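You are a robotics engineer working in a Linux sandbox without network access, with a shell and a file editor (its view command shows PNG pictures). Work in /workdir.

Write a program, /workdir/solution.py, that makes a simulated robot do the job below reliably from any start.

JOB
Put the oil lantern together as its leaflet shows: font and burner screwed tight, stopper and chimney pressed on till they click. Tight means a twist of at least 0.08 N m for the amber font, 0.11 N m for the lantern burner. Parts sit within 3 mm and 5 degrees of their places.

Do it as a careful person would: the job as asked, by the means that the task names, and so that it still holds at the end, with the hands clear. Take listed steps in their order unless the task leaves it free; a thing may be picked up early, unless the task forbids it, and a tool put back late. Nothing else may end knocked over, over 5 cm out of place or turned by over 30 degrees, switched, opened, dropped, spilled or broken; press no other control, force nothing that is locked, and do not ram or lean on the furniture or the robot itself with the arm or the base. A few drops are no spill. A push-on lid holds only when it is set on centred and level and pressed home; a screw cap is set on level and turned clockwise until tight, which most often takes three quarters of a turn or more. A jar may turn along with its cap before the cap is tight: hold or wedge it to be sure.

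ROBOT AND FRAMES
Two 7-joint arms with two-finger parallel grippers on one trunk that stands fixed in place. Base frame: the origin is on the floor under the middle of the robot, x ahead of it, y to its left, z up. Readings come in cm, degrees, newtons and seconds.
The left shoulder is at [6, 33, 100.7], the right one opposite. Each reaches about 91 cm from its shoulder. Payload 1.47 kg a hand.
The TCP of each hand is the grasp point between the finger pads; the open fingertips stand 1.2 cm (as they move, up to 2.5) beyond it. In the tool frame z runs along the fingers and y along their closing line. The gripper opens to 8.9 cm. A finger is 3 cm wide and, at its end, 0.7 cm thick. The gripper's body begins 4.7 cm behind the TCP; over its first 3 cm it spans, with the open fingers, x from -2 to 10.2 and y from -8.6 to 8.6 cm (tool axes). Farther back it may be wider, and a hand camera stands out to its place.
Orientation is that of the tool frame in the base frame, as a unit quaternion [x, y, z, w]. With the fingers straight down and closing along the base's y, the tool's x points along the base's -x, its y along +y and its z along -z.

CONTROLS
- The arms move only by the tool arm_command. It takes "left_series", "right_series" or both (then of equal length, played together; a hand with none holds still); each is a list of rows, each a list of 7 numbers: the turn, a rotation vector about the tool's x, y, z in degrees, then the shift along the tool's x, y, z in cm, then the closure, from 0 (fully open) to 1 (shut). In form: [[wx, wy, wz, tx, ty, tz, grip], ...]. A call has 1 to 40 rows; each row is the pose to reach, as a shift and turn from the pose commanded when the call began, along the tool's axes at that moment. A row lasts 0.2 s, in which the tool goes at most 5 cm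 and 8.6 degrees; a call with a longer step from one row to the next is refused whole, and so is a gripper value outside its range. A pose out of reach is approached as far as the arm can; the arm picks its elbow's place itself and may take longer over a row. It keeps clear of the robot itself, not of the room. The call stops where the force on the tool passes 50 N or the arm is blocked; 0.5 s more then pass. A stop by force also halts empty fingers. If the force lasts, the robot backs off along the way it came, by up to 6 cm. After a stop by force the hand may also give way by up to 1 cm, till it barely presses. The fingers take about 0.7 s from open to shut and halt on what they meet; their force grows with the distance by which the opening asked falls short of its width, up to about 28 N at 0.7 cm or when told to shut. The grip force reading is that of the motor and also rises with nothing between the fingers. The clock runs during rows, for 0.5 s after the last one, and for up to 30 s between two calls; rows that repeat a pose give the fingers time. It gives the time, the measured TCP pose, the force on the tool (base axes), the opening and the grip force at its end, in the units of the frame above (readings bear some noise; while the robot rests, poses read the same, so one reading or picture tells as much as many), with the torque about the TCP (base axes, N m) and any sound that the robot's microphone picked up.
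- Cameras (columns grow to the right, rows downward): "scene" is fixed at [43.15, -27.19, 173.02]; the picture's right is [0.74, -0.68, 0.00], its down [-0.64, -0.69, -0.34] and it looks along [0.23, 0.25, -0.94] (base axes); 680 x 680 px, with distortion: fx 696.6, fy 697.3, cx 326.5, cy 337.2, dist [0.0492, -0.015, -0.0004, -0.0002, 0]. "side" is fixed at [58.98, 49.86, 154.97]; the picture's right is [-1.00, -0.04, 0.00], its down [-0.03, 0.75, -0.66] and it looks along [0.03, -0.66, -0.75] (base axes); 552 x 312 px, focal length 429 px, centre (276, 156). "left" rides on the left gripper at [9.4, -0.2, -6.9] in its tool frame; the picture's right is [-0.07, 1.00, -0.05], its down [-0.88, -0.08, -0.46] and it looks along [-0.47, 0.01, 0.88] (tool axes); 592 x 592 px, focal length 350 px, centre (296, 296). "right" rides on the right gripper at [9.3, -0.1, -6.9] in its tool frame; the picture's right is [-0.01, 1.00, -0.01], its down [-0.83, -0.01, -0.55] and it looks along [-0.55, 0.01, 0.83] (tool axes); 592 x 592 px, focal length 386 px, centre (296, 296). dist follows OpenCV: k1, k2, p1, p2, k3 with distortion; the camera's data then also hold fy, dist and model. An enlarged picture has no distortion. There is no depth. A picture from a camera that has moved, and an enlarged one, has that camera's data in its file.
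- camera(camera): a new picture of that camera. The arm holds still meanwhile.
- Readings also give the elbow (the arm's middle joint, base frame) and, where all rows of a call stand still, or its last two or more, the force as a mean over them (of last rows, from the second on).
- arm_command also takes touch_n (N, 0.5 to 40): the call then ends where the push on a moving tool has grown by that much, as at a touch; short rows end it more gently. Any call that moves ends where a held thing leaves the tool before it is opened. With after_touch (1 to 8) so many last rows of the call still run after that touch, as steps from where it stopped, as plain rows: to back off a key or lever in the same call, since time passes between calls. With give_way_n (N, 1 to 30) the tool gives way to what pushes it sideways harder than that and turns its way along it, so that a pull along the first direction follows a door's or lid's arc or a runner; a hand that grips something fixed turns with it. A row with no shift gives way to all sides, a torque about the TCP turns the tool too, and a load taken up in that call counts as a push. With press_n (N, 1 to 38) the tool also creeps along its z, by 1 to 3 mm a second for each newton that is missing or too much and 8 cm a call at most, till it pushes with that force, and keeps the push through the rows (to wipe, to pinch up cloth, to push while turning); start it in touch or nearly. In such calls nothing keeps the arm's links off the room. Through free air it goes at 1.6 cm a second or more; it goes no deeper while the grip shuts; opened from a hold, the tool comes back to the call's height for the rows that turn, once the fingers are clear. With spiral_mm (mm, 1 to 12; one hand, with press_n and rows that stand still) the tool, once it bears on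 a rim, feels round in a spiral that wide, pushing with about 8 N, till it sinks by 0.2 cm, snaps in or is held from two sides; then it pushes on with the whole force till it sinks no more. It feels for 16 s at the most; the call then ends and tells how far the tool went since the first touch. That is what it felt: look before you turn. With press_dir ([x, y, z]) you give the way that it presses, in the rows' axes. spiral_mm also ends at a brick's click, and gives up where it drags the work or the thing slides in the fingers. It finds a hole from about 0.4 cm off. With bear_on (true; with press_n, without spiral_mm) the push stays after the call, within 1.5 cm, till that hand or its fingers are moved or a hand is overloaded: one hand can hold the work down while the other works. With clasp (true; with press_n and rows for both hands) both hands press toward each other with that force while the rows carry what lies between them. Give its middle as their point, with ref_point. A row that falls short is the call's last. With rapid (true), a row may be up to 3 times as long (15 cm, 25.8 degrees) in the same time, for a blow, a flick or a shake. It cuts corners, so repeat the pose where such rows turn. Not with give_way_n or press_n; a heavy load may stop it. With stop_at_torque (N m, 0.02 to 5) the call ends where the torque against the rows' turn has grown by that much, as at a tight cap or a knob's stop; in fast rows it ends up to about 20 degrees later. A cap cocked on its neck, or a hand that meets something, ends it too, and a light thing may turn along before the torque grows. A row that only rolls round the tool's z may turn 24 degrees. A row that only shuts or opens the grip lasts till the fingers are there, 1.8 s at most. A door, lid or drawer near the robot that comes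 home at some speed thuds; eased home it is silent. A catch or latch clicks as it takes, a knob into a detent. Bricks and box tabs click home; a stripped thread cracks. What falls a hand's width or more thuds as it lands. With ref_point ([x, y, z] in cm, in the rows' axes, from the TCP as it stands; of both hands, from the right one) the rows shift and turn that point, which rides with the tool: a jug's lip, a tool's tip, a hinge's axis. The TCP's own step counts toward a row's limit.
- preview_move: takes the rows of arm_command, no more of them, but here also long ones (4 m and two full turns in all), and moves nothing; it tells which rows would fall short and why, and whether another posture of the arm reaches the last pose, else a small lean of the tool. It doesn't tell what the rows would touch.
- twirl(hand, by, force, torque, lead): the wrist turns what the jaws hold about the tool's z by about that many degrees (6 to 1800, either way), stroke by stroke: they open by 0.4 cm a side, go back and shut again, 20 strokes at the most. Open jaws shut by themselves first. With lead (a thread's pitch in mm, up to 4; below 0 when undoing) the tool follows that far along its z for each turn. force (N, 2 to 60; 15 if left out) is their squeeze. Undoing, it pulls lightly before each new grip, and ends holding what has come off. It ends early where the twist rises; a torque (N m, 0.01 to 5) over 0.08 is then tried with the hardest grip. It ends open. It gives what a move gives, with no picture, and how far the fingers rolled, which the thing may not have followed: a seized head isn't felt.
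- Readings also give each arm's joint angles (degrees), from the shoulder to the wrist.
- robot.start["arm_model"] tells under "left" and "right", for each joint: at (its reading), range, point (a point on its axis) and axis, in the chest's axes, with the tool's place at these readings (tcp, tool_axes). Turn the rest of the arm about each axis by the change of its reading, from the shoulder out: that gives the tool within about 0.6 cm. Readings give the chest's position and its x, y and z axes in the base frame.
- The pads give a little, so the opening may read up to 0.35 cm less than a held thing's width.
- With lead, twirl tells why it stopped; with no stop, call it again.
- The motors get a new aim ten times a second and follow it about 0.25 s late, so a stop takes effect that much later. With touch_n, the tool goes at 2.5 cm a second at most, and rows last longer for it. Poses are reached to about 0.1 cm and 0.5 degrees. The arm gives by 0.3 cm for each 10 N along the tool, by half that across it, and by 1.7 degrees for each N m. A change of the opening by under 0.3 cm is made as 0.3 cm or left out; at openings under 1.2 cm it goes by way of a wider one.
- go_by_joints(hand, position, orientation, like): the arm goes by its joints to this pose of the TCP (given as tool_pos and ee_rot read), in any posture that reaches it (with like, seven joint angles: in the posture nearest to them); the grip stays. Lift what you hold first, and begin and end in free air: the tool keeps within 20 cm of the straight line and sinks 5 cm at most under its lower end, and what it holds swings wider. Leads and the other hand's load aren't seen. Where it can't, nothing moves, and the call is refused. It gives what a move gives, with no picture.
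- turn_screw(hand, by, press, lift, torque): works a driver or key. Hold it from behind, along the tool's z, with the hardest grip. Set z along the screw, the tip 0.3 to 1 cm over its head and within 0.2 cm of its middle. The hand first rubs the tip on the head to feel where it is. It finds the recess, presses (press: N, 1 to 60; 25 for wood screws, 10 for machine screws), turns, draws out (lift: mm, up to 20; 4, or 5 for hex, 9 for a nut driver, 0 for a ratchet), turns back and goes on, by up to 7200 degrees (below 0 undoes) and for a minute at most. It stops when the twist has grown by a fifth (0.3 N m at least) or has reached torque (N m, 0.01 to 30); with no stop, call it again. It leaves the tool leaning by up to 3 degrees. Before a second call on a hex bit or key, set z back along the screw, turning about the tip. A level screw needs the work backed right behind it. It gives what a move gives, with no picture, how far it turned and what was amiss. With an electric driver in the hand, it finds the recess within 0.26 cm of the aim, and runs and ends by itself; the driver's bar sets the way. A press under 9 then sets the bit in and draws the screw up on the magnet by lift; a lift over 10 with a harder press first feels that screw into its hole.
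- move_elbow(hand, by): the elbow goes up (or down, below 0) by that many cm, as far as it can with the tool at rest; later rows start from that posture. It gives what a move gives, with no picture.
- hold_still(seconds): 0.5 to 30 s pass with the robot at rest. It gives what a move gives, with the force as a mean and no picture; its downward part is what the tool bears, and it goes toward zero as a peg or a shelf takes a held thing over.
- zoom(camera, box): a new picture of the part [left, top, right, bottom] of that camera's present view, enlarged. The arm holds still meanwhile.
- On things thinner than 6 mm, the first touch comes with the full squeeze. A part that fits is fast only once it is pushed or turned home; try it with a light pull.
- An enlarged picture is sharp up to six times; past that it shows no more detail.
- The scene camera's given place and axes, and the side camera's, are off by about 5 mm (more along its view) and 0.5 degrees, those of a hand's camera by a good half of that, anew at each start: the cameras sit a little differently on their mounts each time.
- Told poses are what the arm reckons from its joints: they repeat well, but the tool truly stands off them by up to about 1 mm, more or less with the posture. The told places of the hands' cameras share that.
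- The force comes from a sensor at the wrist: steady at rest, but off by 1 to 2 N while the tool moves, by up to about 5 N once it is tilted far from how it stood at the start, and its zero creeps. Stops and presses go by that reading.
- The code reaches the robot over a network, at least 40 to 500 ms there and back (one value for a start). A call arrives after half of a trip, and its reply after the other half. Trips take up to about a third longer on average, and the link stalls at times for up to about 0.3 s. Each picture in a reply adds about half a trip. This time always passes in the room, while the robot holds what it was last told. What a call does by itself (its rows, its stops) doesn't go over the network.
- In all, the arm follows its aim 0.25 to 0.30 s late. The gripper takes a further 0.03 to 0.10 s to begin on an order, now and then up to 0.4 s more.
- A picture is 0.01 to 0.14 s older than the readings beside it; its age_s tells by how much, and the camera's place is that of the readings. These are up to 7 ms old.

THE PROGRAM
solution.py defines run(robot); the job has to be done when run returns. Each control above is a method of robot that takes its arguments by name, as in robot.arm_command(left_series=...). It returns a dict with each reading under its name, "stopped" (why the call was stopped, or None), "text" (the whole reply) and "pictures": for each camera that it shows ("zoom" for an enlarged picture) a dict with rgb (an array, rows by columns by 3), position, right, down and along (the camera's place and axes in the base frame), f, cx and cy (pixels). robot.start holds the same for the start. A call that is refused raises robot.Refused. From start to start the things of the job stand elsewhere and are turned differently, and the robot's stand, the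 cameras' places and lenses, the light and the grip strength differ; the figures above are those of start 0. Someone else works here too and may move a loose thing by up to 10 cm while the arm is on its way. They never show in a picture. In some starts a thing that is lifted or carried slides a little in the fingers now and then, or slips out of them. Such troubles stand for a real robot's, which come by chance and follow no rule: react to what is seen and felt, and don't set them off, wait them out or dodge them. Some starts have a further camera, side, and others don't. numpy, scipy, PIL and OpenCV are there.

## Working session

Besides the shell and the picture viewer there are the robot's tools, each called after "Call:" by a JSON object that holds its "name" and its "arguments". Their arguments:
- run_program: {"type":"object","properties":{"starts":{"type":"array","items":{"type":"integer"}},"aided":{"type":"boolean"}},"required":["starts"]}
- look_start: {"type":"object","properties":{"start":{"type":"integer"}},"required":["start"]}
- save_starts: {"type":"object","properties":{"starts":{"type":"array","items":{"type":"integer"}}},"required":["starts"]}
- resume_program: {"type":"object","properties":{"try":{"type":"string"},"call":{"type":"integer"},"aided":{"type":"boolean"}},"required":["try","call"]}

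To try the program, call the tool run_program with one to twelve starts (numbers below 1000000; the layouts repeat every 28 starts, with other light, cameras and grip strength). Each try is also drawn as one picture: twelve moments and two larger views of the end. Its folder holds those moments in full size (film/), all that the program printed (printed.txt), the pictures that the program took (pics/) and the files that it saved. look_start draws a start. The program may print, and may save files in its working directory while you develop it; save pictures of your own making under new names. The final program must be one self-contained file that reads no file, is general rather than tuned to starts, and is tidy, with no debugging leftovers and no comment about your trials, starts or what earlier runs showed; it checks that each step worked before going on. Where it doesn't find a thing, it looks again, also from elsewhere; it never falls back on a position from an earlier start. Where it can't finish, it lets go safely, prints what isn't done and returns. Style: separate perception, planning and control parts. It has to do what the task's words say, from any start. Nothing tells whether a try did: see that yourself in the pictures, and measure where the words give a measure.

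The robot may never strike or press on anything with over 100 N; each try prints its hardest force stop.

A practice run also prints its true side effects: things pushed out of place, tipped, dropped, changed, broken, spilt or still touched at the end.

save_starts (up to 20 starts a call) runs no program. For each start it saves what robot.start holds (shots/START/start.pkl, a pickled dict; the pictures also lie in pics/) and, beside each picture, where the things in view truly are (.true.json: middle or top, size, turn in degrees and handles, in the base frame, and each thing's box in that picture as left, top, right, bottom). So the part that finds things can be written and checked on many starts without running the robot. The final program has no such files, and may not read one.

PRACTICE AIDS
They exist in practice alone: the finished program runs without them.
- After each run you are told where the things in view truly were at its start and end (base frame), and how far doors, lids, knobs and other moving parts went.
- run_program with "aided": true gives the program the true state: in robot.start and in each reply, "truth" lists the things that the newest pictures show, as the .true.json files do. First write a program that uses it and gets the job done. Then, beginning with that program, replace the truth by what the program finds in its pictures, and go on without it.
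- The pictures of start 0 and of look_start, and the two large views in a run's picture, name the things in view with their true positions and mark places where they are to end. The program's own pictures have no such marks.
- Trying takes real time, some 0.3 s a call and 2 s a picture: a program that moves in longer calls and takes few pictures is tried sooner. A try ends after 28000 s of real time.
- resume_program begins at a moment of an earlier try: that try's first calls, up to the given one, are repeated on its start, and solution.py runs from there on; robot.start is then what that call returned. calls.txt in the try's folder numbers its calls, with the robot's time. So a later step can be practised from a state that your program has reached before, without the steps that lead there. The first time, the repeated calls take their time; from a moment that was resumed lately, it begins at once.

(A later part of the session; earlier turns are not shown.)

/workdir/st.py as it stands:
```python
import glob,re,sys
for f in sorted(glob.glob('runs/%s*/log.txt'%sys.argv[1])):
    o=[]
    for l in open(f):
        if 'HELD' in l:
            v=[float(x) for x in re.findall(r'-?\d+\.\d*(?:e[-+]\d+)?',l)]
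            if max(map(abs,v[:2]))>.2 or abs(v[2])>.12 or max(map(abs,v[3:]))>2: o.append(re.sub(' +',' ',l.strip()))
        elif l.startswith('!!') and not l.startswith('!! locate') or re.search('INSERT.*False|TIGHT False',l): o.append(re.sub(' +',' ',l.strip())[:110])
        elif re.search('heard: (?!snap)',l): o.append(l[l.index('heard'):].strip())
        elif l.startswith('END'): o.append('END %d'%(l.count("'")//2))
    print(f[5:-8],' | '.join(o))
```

Call:
{"name": "run_program", "arguments": {"starts": [1,3,5,6,7,9,10,12], "aided": true}}

```text
start 1: the program ran to its end; ended at 6022 s after 1764 calls; force stops 0; side effects: none; picture: runs/027_start1/film.png
truly, at the start (base frame, cm): lantern foot middle [70.5, -16.9, 75.6], turned -107.0 degrees; shade ring middle [52.3, -17.2, 75.2], turned -75.0 degrees; round wick middle [53.5, -1.0, 75.5], turned -70.0 degrees; flame spreader middle [55.0, -4.3, 74.9], turned 8.0 degrees; opal shade middle [69.1, -31.0, 77.5], turned -107.0 degrees; amber font middle [75.5, 5.9, 76.9], turned -179.0 degrees; filler stopper middle [57.0, 10.4, 74.5], turned -157.0 degrees; lantern burner middle [55.9, 5.1, 76.4], turned -98.0 degrees; glass chimney middle [58.7, -33.2, 79.9], turned -159.0 degrees; burner holder middle [56.0, 3.0, 73.8], turned -98.0 degrees; red peg light middle [57.3, 16.8, 75.3], turned 175.0 degrees; yellow peg light middle [57.6, 20.1, 75.3], turned 175.0 degrees; blue peg light middle [60.9, 16.5, 75.3], turned 175.0 degrees; red peg light middle [61.2, 19.7, 75.3], turned 175.0 degrees; red peg light middle [57.9, 23.3, 75.3], turned 175.0 degrees; yellow peg light middle [61.5, 23.0, 75.3], turned 175.0 degrees
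truly, at the end (base frame, cm): lantern foot middle [61.0, -12.5, 76.5], turned 116.0 degrees; shade ring middle [62.6, -11.4, 86.7], turned -106.0 degrees; round wick middle [62.9, -11.2, 88.3], turned 150.0 degrees; flame spreader middle [56.8, -14.5, 73.9], turned -144.0 degrees; opal shade middle [69.1, -31.0, 77.5], turned -107.0 degrees; amber font middle [61.8, -11.9, 81.6], turned 60.0 degrees; filler stopper middle [63.7, -9.0, 83.6], turned -147.0 degrees; lantern burner middle [62.2, -11.1, 87.1], turned -111.0 degrees; glass chimney middle [58.7, -33.2, 79.9], turned -159.0 degrees
Not done: there is no way to stand the spreader up. Still to be fitted: spreader, chimney, shade.

start 3: the program ran to its end; ended at 1634 s after 550 calls; force stops 0; side effects: oil burner on the floor; picture: runs/027_start3/film.png
truly, at the start (base frame, cm): lantern foot middle [70.1, -11.6, 76.0], turned -71.0 degrees; shade ring middle [54.6, -12.3, 75.5], turned -109.0 degrees; round wick middle [58.7, 6.6, 75.9], turned 134.0 degrees; flame spreader middle [57.7, 2.2, 75.3], turned -1.0 degrees; opal shade middle [77.2, -31.3, 77.8], turned -98.0 degrees; amber font middle [74.2, 7.1, 77.2], turned 140.0 degrees; filler stopper middle [59.1, 16.2, 75.0], turned 16.0 degrees; lantern burner middle [58.2, 11.1, 76.7], turned -96.0 degrees; glass chimney middle [57.7, -26.5, 80.0], turned -177.0 degrees; burner holder middle [58.4, 9.2, 74.2], turned -96.0 degrees; blue peg light middle [56.6, 28.6, 75.9], turned 149.0 degrees; red peg light middle [53.2, 30.5, 75.9], turned 149.0 degrees; red peg light middle [58.4, 31.5, 75.9], turned 149.0 degrees; yellow peg light middle [55.0, 33.5, 75.9], turned 149.0 degrees; yellow peg light middle [60.1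, 34.5, 75.9], turned 149.0 degrees; red peg light middle [56.8, 36.5, 75.9], turned 149.0 degrees
truly, at the end (base frame, cm): lantern foot middle [69.2, -11.5, 76.0], turned -72.0 degrees; shade ring middle [69.2, -11.5, 85.9], turned -120.0 degrees; round wick middle [58.7, 6.6, 75.9], turned 134.0 degrees; flame spreader middle [57.7, 2.2, 75.3], turned -1.0 degrees; opal shade middle [77.2, -31.3, 77.8], turned -98.0 degrees; amber font middle [69.2, -11.5, 80.9], turned -52.0 degrees; filler stopper middle [71.0, -13.8, 83.4], turned -76.0 degrees; lantern burner middle [27.2, -6.7, 1.7], turned 86.0 degrees; glass chimney middle [57.6, -26.8, 80.0], turned -177.0 degrees; red peg light middle [53.2, 30.5, 75.9], turned 149.0 degrees; yellow peg light middle [55.0, 33.5, 75.9], turned 149.0 degrees; red peg light middle [56.8, 36.5, 75.9], turned 149.0 degrees; blue peg light middle [58.6, 39.5, 75.9], turned 149.0 degrees
Not done: the burner is nowhere to be found. Still to be fitted: burner, wick, spreader, chimney, shade.

start 5: the program ran to its end; ended at 915 s after 471 calls; force stops 0; side effects: none; picture: runs/027_start5/film.png
truly, at the start (base frame, cm): lantern foot middle [68.9, -18.7, 77.2], turned -86.0 degrees; shade ring middle [53.7, -16.2, 76.7], turned -99.0 degrees; round wick middle [53.1, 1.4, 77.1], turned -68.0 degrees; flame spreader middle [53.6, -3.0, 76.5], turned -178.0 degrees; opal shade middle [70.0, 3.1, 79.1], turned -133.0 degrees; amber font middle [65.5, -38.0, 78.5], turned 156.0 degrees; filler stopper middle [55.1, 11.9, 76.1], turned 123.0 degrees; lantern burner middle [54.2, 6.6, 78.0], turned -119.0 degrees; glass chimney middle [55.9, -26.2, 81.5], turned 166.0 degrees; burner holder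 middle [54.4, 4.5, 75.3], turned -96.0 degrees; red peg light middle [63.6, 28.8, 76.9], turned -143.0 degrees; blue peg light middle [61.6, 31.5, 76.9], turned -143.0 degrees; yellow peg light middle [65.5, 26.2, 76.9], turned -143.0 degrees; yellow peg light middle [59.7, 34.1, 76.9], turned -143.0 degrees; red peg light middle [67.5, 23.5, 76.9], turned -143.0 degrees; peg holder middle [65.1, 29.9, 75.5], turned -53.0 degrees
truly, at the end (base frame, cm): lantern foot middle [66.1, -19.5, 77.2], turned -97.0 degrees; shade ring middle [66.1, -19.5, 87.7], turned -131.0 degrees; round wick middle [66.2, -19.5, 89.3], turned -102.0 degrees; flame spreader middle [66.2, -19.5, 90.8], turned 132.0 degrees; opal shade middle [66.1, -19.5, 93.1], turned -154.0 degrees; amber font middle [66.1, -19.5, 82.4], turned 5.0 degrees; filler stopper middle [69.3, -19.3, 85.0], turned 78.0 degrees; lantern burner middle [66.5, -19.6, 88.0], turned 87.0 degrees; glass chimney middle [66.1, -19.5, 94.9], turned 166.0 degrees; top star middle [60.1, 51.1, 78.1], turned -88.0 degrees

start 6: the program ran to its end; ended at 1155 s after 440 calls; force stops 0; side effects: none; picture: runs/027_start6/film.png
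truly, at the start (base frame, cm): lantern foot middle [73.1, -7.6, 76.0], turned -77.0 degrees; shade ring middle [58.9, -10.9, 75.6], turned -107.0 degrees; round wick middle [55.6, 4.2, 75.9], turned -143.0 degrees; flame spreader middle [55.8, -0.5, 75.4], turned 36.0 degrees; opal shade middle [72.3, -28.7, 77.9], turned -90.0 degrees; amber font middle [76.8, 10.6, 77.3], turned 144.0 degrees; filler stopper middle [56.5, 14.1, 75.0], turned 14.0 degrees; lantern burner middle [55.9, 8.8, 76.8], turned -93.0 degrees; glass chimney middle [61.2, -22.4, 80.3], turned 152.0 degrees; burner holder middle [56.2, 6.8, 74.2], turned -93.0 degrees; red peg light middle [59.2, 23.1, 76.0], turned 129.0 degrees; blue peg light middle [61.7, 19.9, 76.0], turned 129.0 degrees; yellow peg light middle [62.0, 25.4, 76.0], turned 129.0 degrees; red peg light middle [64.5, 22.2, 76.0], turned 129.0 degrees; red peg light middle [64.8, 27.7, 76.0], turned 129.0 degrees; yellow peg light middle [67.3, 24.5, 76.0], turned 129.0 degrees
truly, at the end (base frame, cm): lantern foot middle [69.9, -16.1, 76.0], turned 143.0 degrees; shade ring middle [58.9, -10.9, 75.6], turned -107.0 degrees; round wick middle [55.4, 4.2, 75.9], turned -143.0 degrees; flame spreader middle [55.8, -0.5, 75.4], turned 36.0 degrees; opal shade middle [72.3, -28.7, 77.9], turned -90.0 degrees; amber font middle [69.9, -16.1, 81.2], turned 55.0 degrees; filler stopper middle [80.5, 5.3, 74.4], turned -11.0 degrees; lantern burner middle [55.9, 8.8, 76.8], turned -93.0 degrees; glass chimney middle [61.2, -22.4, 80.3], turned 152.0 degrees
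Not done: the fingers missed the stopper. Still to be fitted: stopper, ring, burner, wick, spreader, chimney, shade.

start 7: the program ran to its end; ended at 825 s after 323 calls; force stops 0; side effects: none; picture: runs/027_start7/film.png
truly, at the start (base frame, cm): lantern foot middle [73.9, -12.5, 76.8], turned -86.0 degrees; shade ring middle [56.2, -13.3, 76.4], turned -72.0 degrees; round wick middle [57.3, 4.9, 76.7], turned -74.0 degrees; flame spreader middle [57.1, 0.5, 76.1], turned -152.0 degrees; opal shade middle [67.3, -32.3, 78.7], turned -77.0 degrees; amber font middle [74.3, 5.0, 78.1], turned 128.0 degrees; filler stopper middle [58.6, 15.0, 75.8], turned -20.0 degrees; lantern burner middle [57.7, 9.7, 77.6], turned -96.0 degrees; glass chimney middle [51.6, -25.1, 81.0], turned -162.0 degrees; burner holder middle [57.9, 7.8, 75.0], turned -96.0 degrees; red peg light middle [62.1, 24.7, 76.8], turned -158.0 degrees; yellow peg light middle [60.7, 28.1, 76.8], turned -158.0 degrees; blue peg light middle [65.8, 26.2, 76.8], turned -158.0 degrees; red peg light middle [59.4, 31.4, 76.8], turned -158.0 degrees; red peg light middle [64.5, 29.6, 76.8], turned -158.0 degrees; blue peg light middle [58.1, 34.8, 76.8], turned -158.0 degrees
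truly, at the end (base frame, cm): lantern foot middle [69.0, -13.4, 76.8], turned -26.0 degrees; shade ring middle [56.2, -13.3, 76.4], turned -72.0 degrees; round wick middle [57.3, 4.9, 76.7], turned -74.0 degrees; flame spreader middle [57.1, 0.5, 76.1], turned -152.0 degrees; opal shade middle [67.3, -32.3, 78.7], turned -77.0 degrees; amber font middle [69.0, -13.4, 81.9], turned -22.0 degrees; filler stopper middle [61.4, 7.6, 75.3], turned 100.0 degrees; lantern burner middle [57.7, 9.7, 77.6], turned -96.0 degrees; glass chimney middle [51.6, -25.1, 81.0], turned -162.0 degrees; yellow peg light middle [56.7, 38.1, 76.8], turned -158.0 degrees; top star middle [57.1, 54.2, 77.8], turned -70.0 degrees; blue peg light middle [58.1, 34.8, 76.8], turned -158.0 degrees
Not done: there is no way to stand the stopper up. Still to be fitted: stopper, ring, burner, wick, spreader, chimney, shade.

start 9: the program ran to its end; ended at 1555 s after 702 calls; force stops 0; side effects: none; picture: runs/027_start9/film.png
truly, at the start (base frame, cm): lantern foot middle [74.6, -14.9, 76.2], turned -114.0 degrees; shade ring middle [57.8, -11.8, 75.8], turned -94.0 degrees; round wick middle [59.5, 5.5, 76.1], turned -168.0 degrees; flame spreader middle [58.3, 1.8, 75.6], turned -16.0 degrees; opal shade middle [74.2, -30.2, 78.2], turned -97.0 degrees; amber font middle [75.6, 7.9, 77.5], turned -175.0 degrees; filler stopper middle [59.8, 16.5, 75.2], turned -92.0 degrees; lantern burner middle [58.8, 11.2, 77.0], turned -96.0 degrees; glass chimney middle [59.5, -30.3, 80.6], turned 174.0 degrees; burner holder middle [59.0, 9.1, 74.4], turned -96.0 degrees; red peg light middle [56.1, 28.1, 75.9], turned 180.0 degrees; blue peg light middle [59.7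, 28.0, 75.9], turned 180.0 degrees; yellow peg light middle [56.1, 31.3, 75.9], turned 180.0 degrees; red peg light middle [59.7, 31.2, 75.9], turned 180.0 degrees; red peg light middle [56.1, 34.5, 75.9], turned 180.0 degrees; yellow peg light middle [59.7, 34.4, 75.9], turned 180.0 degrees
truly, at the end (base frame, cm): lantern foot middle [56.7, -6.2, 76.2], turned -138.0 degrees; shade ring middle [56.7, -6.2, 86.7], turned -111.0 degrees; round wick middle [56.7, -6.1, 88.9], turned 175.0 degrees; flame spreader middle [57.0, -14.3, 74.5], turned -112.0 degrees; opal shade middle [74.2, -30.2, 78.2], turned -97.0 degrees; amber font middle [56.7, -6.2, 81.5], turned 10.0 degrees; filler stopper middle [59.8, -5.6, 84.1], turned -120.0 degrees; lantern burner middle [56.3, -6.2, 87.0], turned -78.0 degrees; glass chimney middle [59.5, -30.3, 80.6], turned 174.0 degrees; yellow peg light middle [56.2, 40.9, 75.9], turned 180.0 degrees; blue peg light middle [56.1, 37.7, 75.9], turned 180.0 degrees; red peg light middle [56.1, 34.5, 75.9], turned 180.0 degrees; yellow peg light middle [56.1, 31.3, 75.9], turned 180.0 degrees; red peg light middle [56.1, 28.1, 75.9], turned 180.0 degrees
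Not done: there is no way to stand the spreader up. Still to be fitted: spreader, chimney, shade.

start 10: the program ran to its end; ended at 1095 s after 577 calls; force stops 0; side effects: none; picture: runs/027_start10/film.png
truly, at the start (base frame, cm): lantern foot middle [74.5, -4.5, 77.1], turned -110.0 degrees; shade ring middle [58.7, -8.7, 76.6], turned -87.0 degrees; round wick middle [57.3, 9.2, 77.0], turned 44.0 degrees; flame spreader middle [57.1, 6.2, 76.4], turned -135.0 degrees; opal shade middle [76.2, -24.8, 79.0], turned -89.0 degrees; amber font middle [71.1, 9.0, 78.4], turned 154.0 degrees; filler stopper middle [55.1, 21.0, 76.0], turned -142.0 degrees; lantern burner middle [55.4, 15.5, 77.9], turned -82.0 degrees; glass chimney middle [59.6, -21.6, 81.4], turned -175.0 degrees; burner holder middle [56.1, 13.6, 75.2], turned -82.0 degrees; red peg light middle [60.1, 32.4, 76.8], turned -158.0 degrees; yellow peg light middle [58.8, 35.5, 76.8], turned -158.0 degrees; red peg light middle [57.5, 38.6, 76.8], turned -158.0 degrees; blue peg light middle [63.6, 33.8, 76.8], turned -158.0 degrees; red peg light middle [62.3, 37.0, 76.8], turned -158.0 degrees; blue peg light middle [56.2, 41.8, 76.8], turned -158.0 degrees
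truly, at the end (base frame, cm): lantern foot middle [61.9, -8.4, 77.1], turned -120.0 degrees; shade ring middle [61.9, -8.5, 87.6], turned -124.0 degrees; round wick middle [61.9, -8.4, 89.3], turned -36.0 degrees; flame spreader middle [58.8, 0.8, 76.0], turned -113.0 degrees; opal shade middle [76.2, -24.8, 79.0], turned -89.0 degrees; amber font middle [61.9, -8.4, 82.4], turned 43.0 degrees; filler stopper middle [64.2, -6.3, 85.0], turned -148.0 degrees; lantern burner middle [61.5, -8.4, 87.9], turned -97.0 degrees; glass chimney middle [59.6, -21.6, 81.4], turned -175.0 degrees; yellow peg light middle [55.0, 44.9, 76.8], turned -158.0 degrees; blue peg light middle [56.2, 41.8, 76.8], turned -158.0 degrees; red peg light middle [57.5, 38.6, 76.8], turned -158.0 degrees; red peg light middle [58.4, 46.3, 76.8], turned -158.0 degrees; yellow peg light middle [58.8, 35.5, 76.8], turned -158.0 degrees; blue peg light middle [59.7, 43.2, 76.8], turned -158.0 degrees
Not done: the fingers met something on their way down. Still to be fitted: spreader, chimney, shade.

start 12: the program ran to its end; ended at 1733 s after 546 calls; force stops 0; side effects: oil burner on the floor; picture: runs/027_start12/film.png
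truly, at the start (base frame, cm): lantern foot middle [73.1, -24.3, 76.4], turned -94.0 degrees; shade ring middle [56.9, -18.7, 76.0], turned -112.0 degrees; round wick middle [61.5, -6.0, 76.3], turned 126.0 degrees; flame spreader middle [62.5, -10.1, 75.8], turned 124.0 degrees; opal shade middle [72.4, 3.7, 78.3], turned -100.0 degrees; amber font middle [68.3, -39.4, 77.6], turned 164.0 degrees; filler stopper middle [57.2, 2.9, 75.4], turned -14.0 degrees; lantern burner middle [58.8, -2.0, 77.2], turned -68.0 degrees; glass chimney middle [53.9, -32.6, 80.5], turned -153.0 degrees; burner holder middle [59.8, -3.6, 74.7], turned -68.0 degrees; red peg light middle [62.8, 25.3, 76.3], turned -137.0 degrees; yellow peg light middle [65.1, 22.8, 76.3], turned -137.0 degrees; blue peg light middle [60.5, 27.8, 76.3], turned -137.0 degrees; red peg light middle [67.3, 20.4, 76.3], turned -137.0 degrees; yellow peg light middle [58.3, 30.3, 76.3], turned -137.0 degrees; peg holder middle [64.2, 26.6, 74.9], turned -47.0 degrees
truly, at the end (base frame, cm): lantern foot middle [71.6, -24.2, 76.4], turned -98.0 degrees; shade ring middle [71.6, -24.2, 86.3], turned -142.0 degrees; round wick middle [61.5, -6.0, 76.3], turned 126.0 degrees; flame spreader middle [61.3, -9.5, 75.8], turned 58.0 degrees; opal shade middle [72.4, 3.7, 78.3], turned -100.0 degrees; amber font middle [71.6, -24.2, 81.4], turned -19.0 degrees; filler stopper middle [74.4, -25.1, 83.8], turned 18.0 degrees; lantern burner middle [15.1, -9.1, 6.9], turned -162.0 degrees; glass chimney middle [53.9, -32.6, 80.5], turned -153.0 degrees
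Not done: the burner is nowhere to be found. Still to be fitted: burner, wick, spreader, chimney, shade.
```

```bash
cd /workdir && python3 st.py 027 && wc -l src/*.py
```

```text
027_start1 !! INJECT burner 0.34 | !! set_on Slipped injected | heard: thud | !! INJECT wick 0.67 | !! set_on Slipped injected | heard: thud | !! INJECT spreader 0.40 | !! set_on Slipped injected | !! plan Trouble there is no way to stand the spreader up | !! reach_down Trouble the fingers met something on their way down | !! plan Trouble there is no way to stand the spreader up | END 5
027_start10 !! INJECT stopper 0.41 | !! set_on Slipped injected | !! INJECT burner 0.16 | !! set_on Slipped injected | !! INJECT wick 0.30 | !! set_on Slipped injected | heard: thud | !! INJECT spreader 0.49 | !! set_on Slipped injected | !! reach_down Trouble the fingers met something on their way down | !! reach_down Trouble the fingers met something on their way down | !! reach_down Trouble the fingers met something on their way down | !! reach_down Trouble the fingers met something on their way down | !! reach_down Trouble the fingers met something on their way down | END 5
027_start12 !! INJECT stopper 0.45 | !! set_on Slipped injected | heard: thud | !! INJECT burner 0.55 | !! set_on Slipped injected | heard: thud | !! search Gone the burner is nowhere to be found Traceback (most recent call last): | END 3
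027_start3 INSERT stopper False left [ 0.11 -0.16 0.18] F [0.82 0.11 0.84] | !! held Lost the ring can't be made out in the hand | !! held Lost the ring can't be made out in the hand | !! held Lost the ring can't be made out in the hand | !! held Lost the ring can't be made out in the hand | !! held Lost the ring can't be made out in the hand | !! set_on Trouble the ring does not go into its seat | heard: thud | !! INJECT burner 0.58 | !! set_on Slipped injected | heard: thud, thud | !! search Gone the burner is nowhere to be found Traceback (most recent call last): | END 3
027_start5 heard: thud | !! INJECT burner 0.54 | !! set_on Slipped injected | heard: thud | !! INJECT wick 0.62 | !! set_on Slipped injected | heard: thud | !! INJECT spreader 0.38 | !! set_on Slipped injected | END 8
027_start6 !! INJECT stopper 0.20 | !! set_on Slipped injected | !! take Trouble the fingers missed the stopper | !! take Trouble the fingers missed the stopper | !! take Trouble the fingers missed the stopper | !! take Trouble the fingers missed the stopper | !! take Trouble the fingers missed the stopper | END 1
027_start7 !! INJECT stopper 0.27 | !! set_on Slipped injected | !! plan Trouble there is no way to stand the stopper up | !! plan Trouble there is no way to stand the stopper up | !! plan Trouble there is no way to stand the stopper up | !! plan Trouble there is no way to stand the stopper up | !! plan Trouble there is no way to stand the stopper up | END 1
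027_start9 !! set_on Slipped a part slipped out of the fingers | HELD stopper [ 0.24 -0.06 -0.28] [ 1.03 -0.82 0. ] | INSERT stopper False left [0.22 0.1 0.28] F [0.74 0.15 0.21] | HELD stopper [-0.12 0.05 0.2 ] [-0.89 1.22 0.01] | !! INJECT burner 0.26 | !! set_on Slipped injected | heard: thud | !! INJECT wick 0.38 | !! set_on Slipped injected | !! INJECT spreader 0.22 | !! set_on Slipped injected | !! plan Trouble there is no way to stand the spreader up | !! plan Trouble there is no way to stand the spreader up | !! plan Trouble there is no way to stand the spreader up | !! plan Trouble there is no way to stand the spreader up | END 5
  115 src/a_head.py
  349 src/b_models.py
  181 src/c_edges.py
  154 src/d_search.py
  208 src/e_eyes.py
  350 src/f_plan.py
  197 src/g_control.py
  407 src/h_job.py
 1961 total
```

```bash
cd /workdir && cat src/h_job.py
```

```text
# ----------------------------------------------------------------------------------------
# The job
# ----------------------------------------------------------------------------------------

class Job:
    """Fits the parts with the hand that is nearer to them, while the other one keeps out of the way."""
    LOW, HIGH = np.array([30.0, -75.0, 62.0]), np.array([100.0, 75.0, 86.0])
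    ATTEMPTS = 6

    def __init__(self, robot):
        arms = [Arm(robot, side) for side in ("left", "right")]
        self.hands = [(arm, Eye(robot, arm.side, arm), Planner(arm.shoulder)) for arm in arms]
        self.arm, self.eye, self.planner = self.hands[0]
        self.scene = Eye(robot, "scene")
        self.bench = None
        self.taken = {}     # where the parts in the hand stood
        self.origin = None  # the tool's pose when it took them
        self.load = None    # points on them, in the tool frame
        self.to_do = [name for name, part in PARTS.items() if part.host]

    # Moving about

    def cloud(self):
        """Points on the hand and on what it carries."""
        cloud = hand_cloud(self.arm.width)
        return np.vstack([cloud, self.load]) if self.arm.holding else cloud

    def camera_at(self, tool):
        return self.eye.camera((tool, self.arm.width))

    def roll(self):
        return self.arm.wrist + wrap(self.planner.roll(self.arm.tool) - self.arm.wrist)

    def go_straight(self, pose):
        self.arm.go(self.planner.line(self.arm.tool, self.roll(), pose))

    def travel(self, *poses, margin=1.4):
        """Goes through the poses. A load is carried slowly and low, so that a fall does it little harm."""
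        loaded, path, roll = bool(self.arm.holding), [self.arm.tool], self.roll()
        for pose in poses:
            path += self.planner.route(self.bench, path[-1], roll, pose, self.cloud(), margin, loaded)
            roll = self.planner.roll(pose)
        self.arm.go(path, 2.2 if loaded else 3.5)

    def cross_to(self, pose):
        """Brings the empty hand high over the table to a pose, or as near above it as things allow."""
        if self.arm.elbow_swing > 60:
            self.park()
        high = [self.planner.aloft(self.bench, tool, self.cloud()) for tool in (self.arm.tool, pose)]
        self.travel(*high, self.planner.above(self.bench, pose, self.cloud()))

    def rise(self, margin):
        """Goes straight up till the hand is that far clear of all things."""
        self.arm.go([self.planner.above(self.bench, self.arm.tool, self.cloud(), k * margin) for k in (0.1, 1.0)], 1.5)

    def park(self):
        """Takes the arm out of the scene camera's view, and brings its elbow back up."""
        rest = self.planner.rest()
        if flat(self.arm.tool.p - rest.p) > 2:
            if self.bench:
                with suppress(Trouble):
                    self.travel(self.planner.aloft(self.bench, self.arm.tool, self.cloud()))
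                self.travel(rest, margin=3.0)
            else:
                self.go_straight(rest)
            self.arm.swing_to(rest)

    # Finding things

    def ring_guesses(self):
        """Where to seek the ring: where the scene camera shows it, and then all over the table."""
        for _ in range(3):
            yield self.scene.spot_ring(self.LOW, self.HIGH, np.arange(self.LOW[2], self.HIGH[2] + 1, 3))
        middle = (self.LOW + self.HIGH) / 2
        yield from lookouts(middle[2], middle)

    def get_bearings(self):
        """Clears the scene camera's view, and learns from the shade ring how the cameras and the table stand."""
        for arm, _, planner in self.hands:
            arm.shift(max(0.0, planner.rest().p[2] - arm.tool.p[2]) * UP, 3.5)
            arm.swing_to(planner.rest())
        for count, guess in enumerate(self.ring_guesses()):
            self.arm, self.eye, self.planner = min(self.hands, key=lambda hand: flat(guess - hand[0].shoulder))
            self.bench = None
            with suppress(Trouble):
                self.bench = self.calibrate(guess)
                self.park()
                self.scene.align(self.bench)
                return
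            if self.bench and count:
                return
            self.park()
        raise Lost("the shade ring is not to be found")

    def calibrate(self, guess):
        """Looks at the ring from all round, which tells how the camera sits, the kit's size and the table's height."""
        shape, sightings = Shape(1.0, **KIT["ring"]), []
        self.go_straight(self.planner.looking_at(guess, 30))
        ring = self.eye.spot_ring(guess - 18, guess + 18, guess[2] + np.arange(-8, 9))
        ring = self.eye.sight_ring(shape, ring, 2.2, 0.06)[1].p
        for pose in self.planner.calibration_poses(ring):
            self.go_straight(pose)
            view, seen = self.eye.sight_ring(shape, ring, 2.2, 0.06)
            sightings.append((self.arm.axes, view.told, view.pose.inverse() @ seen))
        self.eye.correction, self.arm.offsets, scale, ring = solve_mount(sightings)
        return Bench(scale, Pose(ring))

    def survey(self, doubtful=()):
        """Finds the lantern and all loose parts; the hand seeks the doubtful ones and what the scene camera misses."""
        bench, hand = self.bench, self.arm.tool.p
        near = {name: (bench.poses[name].p + hand) / 2 for name in doubtful}
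        self.park()
        missing = self.scene.survey(bench, bench.things(), self.LOW, self.HIGH)
        top = bench.things()[0]
        if doubtful and top not in missing:
            self.face(top)
            with suppress(Lost):
                bench.note(top, self.look(top))
        for name in dict.fromkeys([*doubtful, *missing]):
            if name in bench.things():
                self.search(name, near.get(name, bench.poses.get(name, bench.poses["ring"]).p))

    def leads(self, name, near):
        """Points at which a part may lie: where it was seen last, its seat, and what shows all over the table."""
        bench, middle = self.bench, self.bench.shapes[name].middle
        if name in bench.poses:
            yield bench.poses[name].out(middle)
        if name == self.to_do[0] and "foot" in bench.poses:
            yield bench.seat(name) + middle
        for place in [near * [1, 1, 0] + bench.level * UP, *lookouts(bench.level, near)]:
            self.park()
            yield from self.scene.leads(bench, name, place)
            pose = self.planner.aloft(bench, self.planner.looking_at(place, 25), self.cloud())
            if self.planner.slack(pose) > 0.5:
                self.cross_to(pose)
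                yield from self.eye.leads(bench, name, place)

    def search(self, name, near):
        """Finds a part that may lie any way up, looking at each lead from two sides."""
        bench, shape = self.bench, self.bench.shapes[name]
        self.arm.open(6.0)
        for point in self.leads(name, near):
            views = []
            for vantage in self.planner.vantages(bench, name, point, self.cloud(), self.camera_at):
                self.cross_to(vantage)
                views.append(self.eye.close_up(point[None], 1.3 * shape.extent + 1.2))
            pose = len(views) > 1 and find_any_way_up(views, bench, name, point)
            if pose and name == self.to_do[0] and name not in bench.lantern and bench.is_set_on(name, pose):
                return bench.note_set_on(name, pose)
            if pose:
                return bench.note(name, pose)
        raise Gone(f"the {name} is nowhere to be found")

    def face(self, name, roll=0):
        top = self.bench.pose(name).out(self.bench.shapes[name].height * UP)
        self.cross_to(self.planner.looking_at(top, max(10.0, self.bench.level + 19 - top[2]), roll=roll))

    def look(self, name, **options):
        """The exact pose of a part near the hand, which looks from other sides if it has to."""
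        for roll in (0, -80, 80):
            with suppress(Lost):
                return self.eye.locate(self.bench, name, 1.0, **options)
            self.face(name, roll)
        return self.eye.locate(self.bench, name, 2.0, **options)

    # Handling parts

    def reach_down(self, pose):
        """Brings the open fingers from above to a pose, without touching anything."""
        over = Pose(self.planner.above(self.bench, pose, self.cloud(), 1.0).p, pose.R)
        self.travel(over, margin=1.0)
        self.arm.settle(over)
        if self.arm.lower(self.arm.tool.p[2] - pose.p[2], 0.45, touch=5.0):
            self.arm.go([over])
            raise Trouble("the fingers met something on their way down")
        self.arm.tare()

    def take(self, name, plan):
        """Grips a part as plan() tells; returns that plan and the true grip."""
        part, bench, arm = PARTS[name], self.bench, self.arm
        arm.open(part.width * bench.scale + 2 * part.room)
        self.scene.glance(bench)
        self.cross_to(plan().pick)
        bench.note(name, self.look(name))
        self.scene.glance(bench)
        transfer = plan()
        self.reach_down(transfer.pick)
        self.origin = arm.tool
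        if not arm.grip(part.width * bench.scale):
            raise Trouble(f"the fingers missed the {name}")
        self.taken = {one: bench.poses.pop(one) for one in bench.along_with(name)}
        self.load = np.vstack([self.origin.into(pose.out(bench.skin(one) - 0.15 * part.aside * UP))
                               for one, pose in self.taken.items()])
        return transfer, self.origin.inverse() @ self.taken[name]

    def let_go(self, room):
        self.taken = {}
        self.arm.open(min(self.arm.width + 2 * room, FULL_OPENING))
        self.rise(1.5)

    def set_down(self, pose):
        self.travel(pose.shifted(1.2 * UP))
        self.arm.settle(pose.shifted(1.2 * UP))
        self.arm.lower(1.3, 0.1, touch=2.0)

    def put_back(self):
        """Sets what the hand carries down where it was taken, and gets the hand clear."""
        if self.arm.holding and self.taken:
            with suppress(Slipped):
                self.set_down(self.origin)
        self.bench.poses.update(self.taken)
        self.let_go(0.5 * (self.arm.closure == 1))

    def stand_up(self, name):
        """Gets a part that has fallen over back on its feet, in as many moves as that takes."""
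        bench, arm = self.bench, self.arm
        for _ in range(self.ATTEMPTS):
            transfer, grip = self.take(name, lambda: Righting(self.planner, bench, name).plan())
            arm.shift(1.0 * UP, 0.6)
            self.set_down(transfer.place)
            bench.poses[name] = arm.tool @ grip
            self.let_go(PARTS[name].room)
            self.search(name, transfer.goal.p)
            if not bench.has_fallen(name):
                return
        raise Trouble(f"the {name} does not stay upright")

    def move_lantern(self, before):
        """Makes room for the next part: carries the lantern just over the table."""
        name, bench, arm = self.bench.handle(), self.bench, self.arm
        transfer, grip = self.take(name, lambda: self.planner.moving(bench, before))
        arm.shift(0.9 * UP, 0.5)
        self.travel(set_upright(transfer.place, grip, transfer.goal.p).shifted(0.7 * UP), margin=0.5)
        arm.lower(1.5, 0.12)
        arm.press(1.0, 1.0)
        motion, centre = arm.tool @ self.origin.inverse(), self.taken[name].p
        turn, shift = rotation(azimuth_of(motion.R[:, 0]) * UP), (motion.out(centre) - centre) * [1, 1, 0]
        bench.poses.update({one: pose.turned(turn, centre).shifted(shift) for one, pose in self.taken.items()})
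        self.let_go(PARTS[name].room)

    def set_on(self, name):
        """Fetches a part and sets it on its seat."""
        part, bench, arm = PARTS[name], self.bench, self.arm
        shape = bench.shapes[name]
        transfer, grip = self.take(name, lambda: self.planner.fitting(bench, name))
        arm.shift(1.0 * UP, 0.6)
        for attempt, aside in enumerate((0, 0, 30, -30, 0)):
            place = set_upright(transfer.place, grip, bench.seat(name)).turned(rotation(aside * UP), bench.seat(name))
            self.travel(self.planner.viewpoint(bench, part.host, place, self.cloud(), self.camera_at, (shape, grip)))
            try:
                grip = self.eye.held(bench, name, grip)
                self.load = grip.out(bench.skin(name))
                host = self.eye.locate(bench, part.host, 0.8 + 0.3 * attempt, held=[(shape, arm.tool @ grip)])
            except Lost:
                continue
            bench.note(part.host, host)
            if self.insert(name, set_upright(transfer.place, grip, bench.seat(name)), feel=attempt > 1):
                break
        else:
            raise Trouble(f"the {name} does not go into its seat")
        pose = Pose(bench.seat(name) + part.short * bench.scale * UP, (arm.tool @ grip).R)
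        if arm.holding:
            with suppress(Slipped):
                if transfer.sweep:
                    arm.turn(bench.seat(name), transfer.sweep, 5, 5)
                if part.clicks:
                    arm.press(10, 0.25)
                arm.unload(2.0)
                pose = arm.tool @ grip
        bench.note_set_on(name, pose)
        self.let_go(part.room)

    def insert(self, name, home, feel):
        """Lowers the held part toward the tool pose home, and tells whether it went or dropped in."""
        part, arm = PARTS[name], self.arm
        entry, short = part.entry * self.bench.scale, part.short * self.bench.scale

        def is_in():
            return arm.tool.p[2] - home.p[2] - short < min(0.25, (entry - short) / 2)
        over = home.shifted((entry + 0.3) * UP)
        self.travel(over)
        with suppress(Slipped):
            arm.settle(over)
            arm.tare()
            arm.lower(entry + 0.3 - short + 0.15, 0.07)
            if not is_in():
                arm.press(5, entry)
            if not is_in() and feel:
                arm.feel_in()
            if not is_in() and arm.push[2] < 3:
                arm.lower(arm.tool.p[2] - home.p[2] - short + 0.1, 0.07)
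            if not is_in():
                arm.unload()
                return False
        return True

    def screw(self, name):
        """Runs a part down its thread and tightens it, bearing down so that the foot stays put."""
        part, bench, arm = PARTS[name], self.bench, self.arm
        width = part.width * bench.scale
        for _ in range(6):
            arm.open(width + 2 * part.room)
            pose = self.look(name, lean=2.0, rise=0.3)
            tips = pose.out((part.tips[-1] + 0.1) * bench.scale * UP)
            bench.note(name, Pose(tips, pose.R))
            self.reach_down(self.planner.straight_down(bench, name, tips, width))
            height, tight = arm.tool.p[2], False
            if arm.twirl(800, 0.08):
                arm.go([arm.tool.turned(rotation(-k * self.roll() * UP), arm.tool.p) for k in (0.5, 1.0)])
                arm.tare()
                tight = arm.grip(width) and arm.tighten(part.torque, 12)
                arm.unload()
            bench.poses[name].p[2] = max(pose.p[2] + arm.tool.p[2] - height, bench.seat(name)[2])
            arm.open(width + 2 * part.room)
            self.rise(1.5)
            if tight:
                return
        raise Trouble(f"the {name} does not get tight")

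    def press_home(self, name):
        """Presses on top of a part with the fingertips till it clicks."""
        bench, arm, shape = self.bench, self.arm, self.bench.shapes[name]
        width = 2.0 * bench.scale if name == "chimney" else 0.0
        pose = self.look(name, lean=3.0, rise=0.2)
        top = self.planner.straight_down(bench, name, pose.out(shape.height * UP), width, PARTS[name].across[0])
        arm.open(width)
        self.travel(top.shifted(0.4 * UP))
        arm.settle(top.shifted(0.4 * UP))
        arm.tare()
        arm.lower(0.8, 0.08)
        arm.press(42, 0.6)
        arm.unload()
        self.rise(1.5)
        self.let_go(1.3)
        if not arm.clicked:
            raise Trouble(f"the {name} does not click")

    def check(self, name):
        """Makes sure by sight that a part sits within 3 mm and 5 degrees; a loose one that doesn't is set on anew."""
        part, bench = PARTS[name], self.bench
        pose = self.look(name, lean=2.0, rise=0.3)
        rims = bench.shapes[name].rims[:, 1].mean() * UP
        if part.torque:
            bench.poses[name] = Pose(bench.seat(name))
            bench.note(name, Pose(pose.out(rims), pose.R))
        if np.linalg.norm(pose.out(rims) - rims - bench.seat(name)) > 0.3 or pose.lean > 5:
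            if not part.torque and not part.clicks:
                bench.lantern.remove(name)
                bench.note(name, pose)
                self.set_on(name)
            raise Trouble(f"the {name} does not sit right")

    # The whole

    def fit(self, name):
        bench = self.bench
        if name in bench.lantern:
            self.face(name)
        else:
            if name == "stopper":
                self.face("font")
                bench.note("font", self.look("font", with_filler=True))
            if self.planner.must_move(bench, name):
                self.move_lantern(name)
            if bench.has_fallen(name):
                self.stand_up(name)
            self.arm.clicked = False
            self.set_on(name)
        if PARTS[name].torque:
            self.screw(name)
        if PARTS[name].clicks and not self.arm.clicked:
            self.press_home(name)
        self.check(name)

    def persist(self, name):
        """Fits a part; after a mishap it lets go, finds all things anew and tries again."""
        self.arm.clicked = False
        for attempt in range(self.ATTEMPTS):
            try:
                if attempt:
                    self.put_back()
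                    self.survey([name])
                return self.fit(name)
            except Trouble:
                if attempt == self.ATTEMPTS - 1:
                    raise

    def run(self):
        try:
            self.get_bearings()
            self.survey()
            self.bench.note_layout()
            while self.to_do:
                self.persist(self.to_do[0])
                self.to_do.pop(0)
        except Exception as trouble:
            print(f"Not done: {trouble}. Still to be fitted: {', '.join(self.to_do)}.")
        if self.bench:
            with suppress(Trouble):
                self.put_back()
                self.park()


def run(robot):
    Job(robot).run()
```

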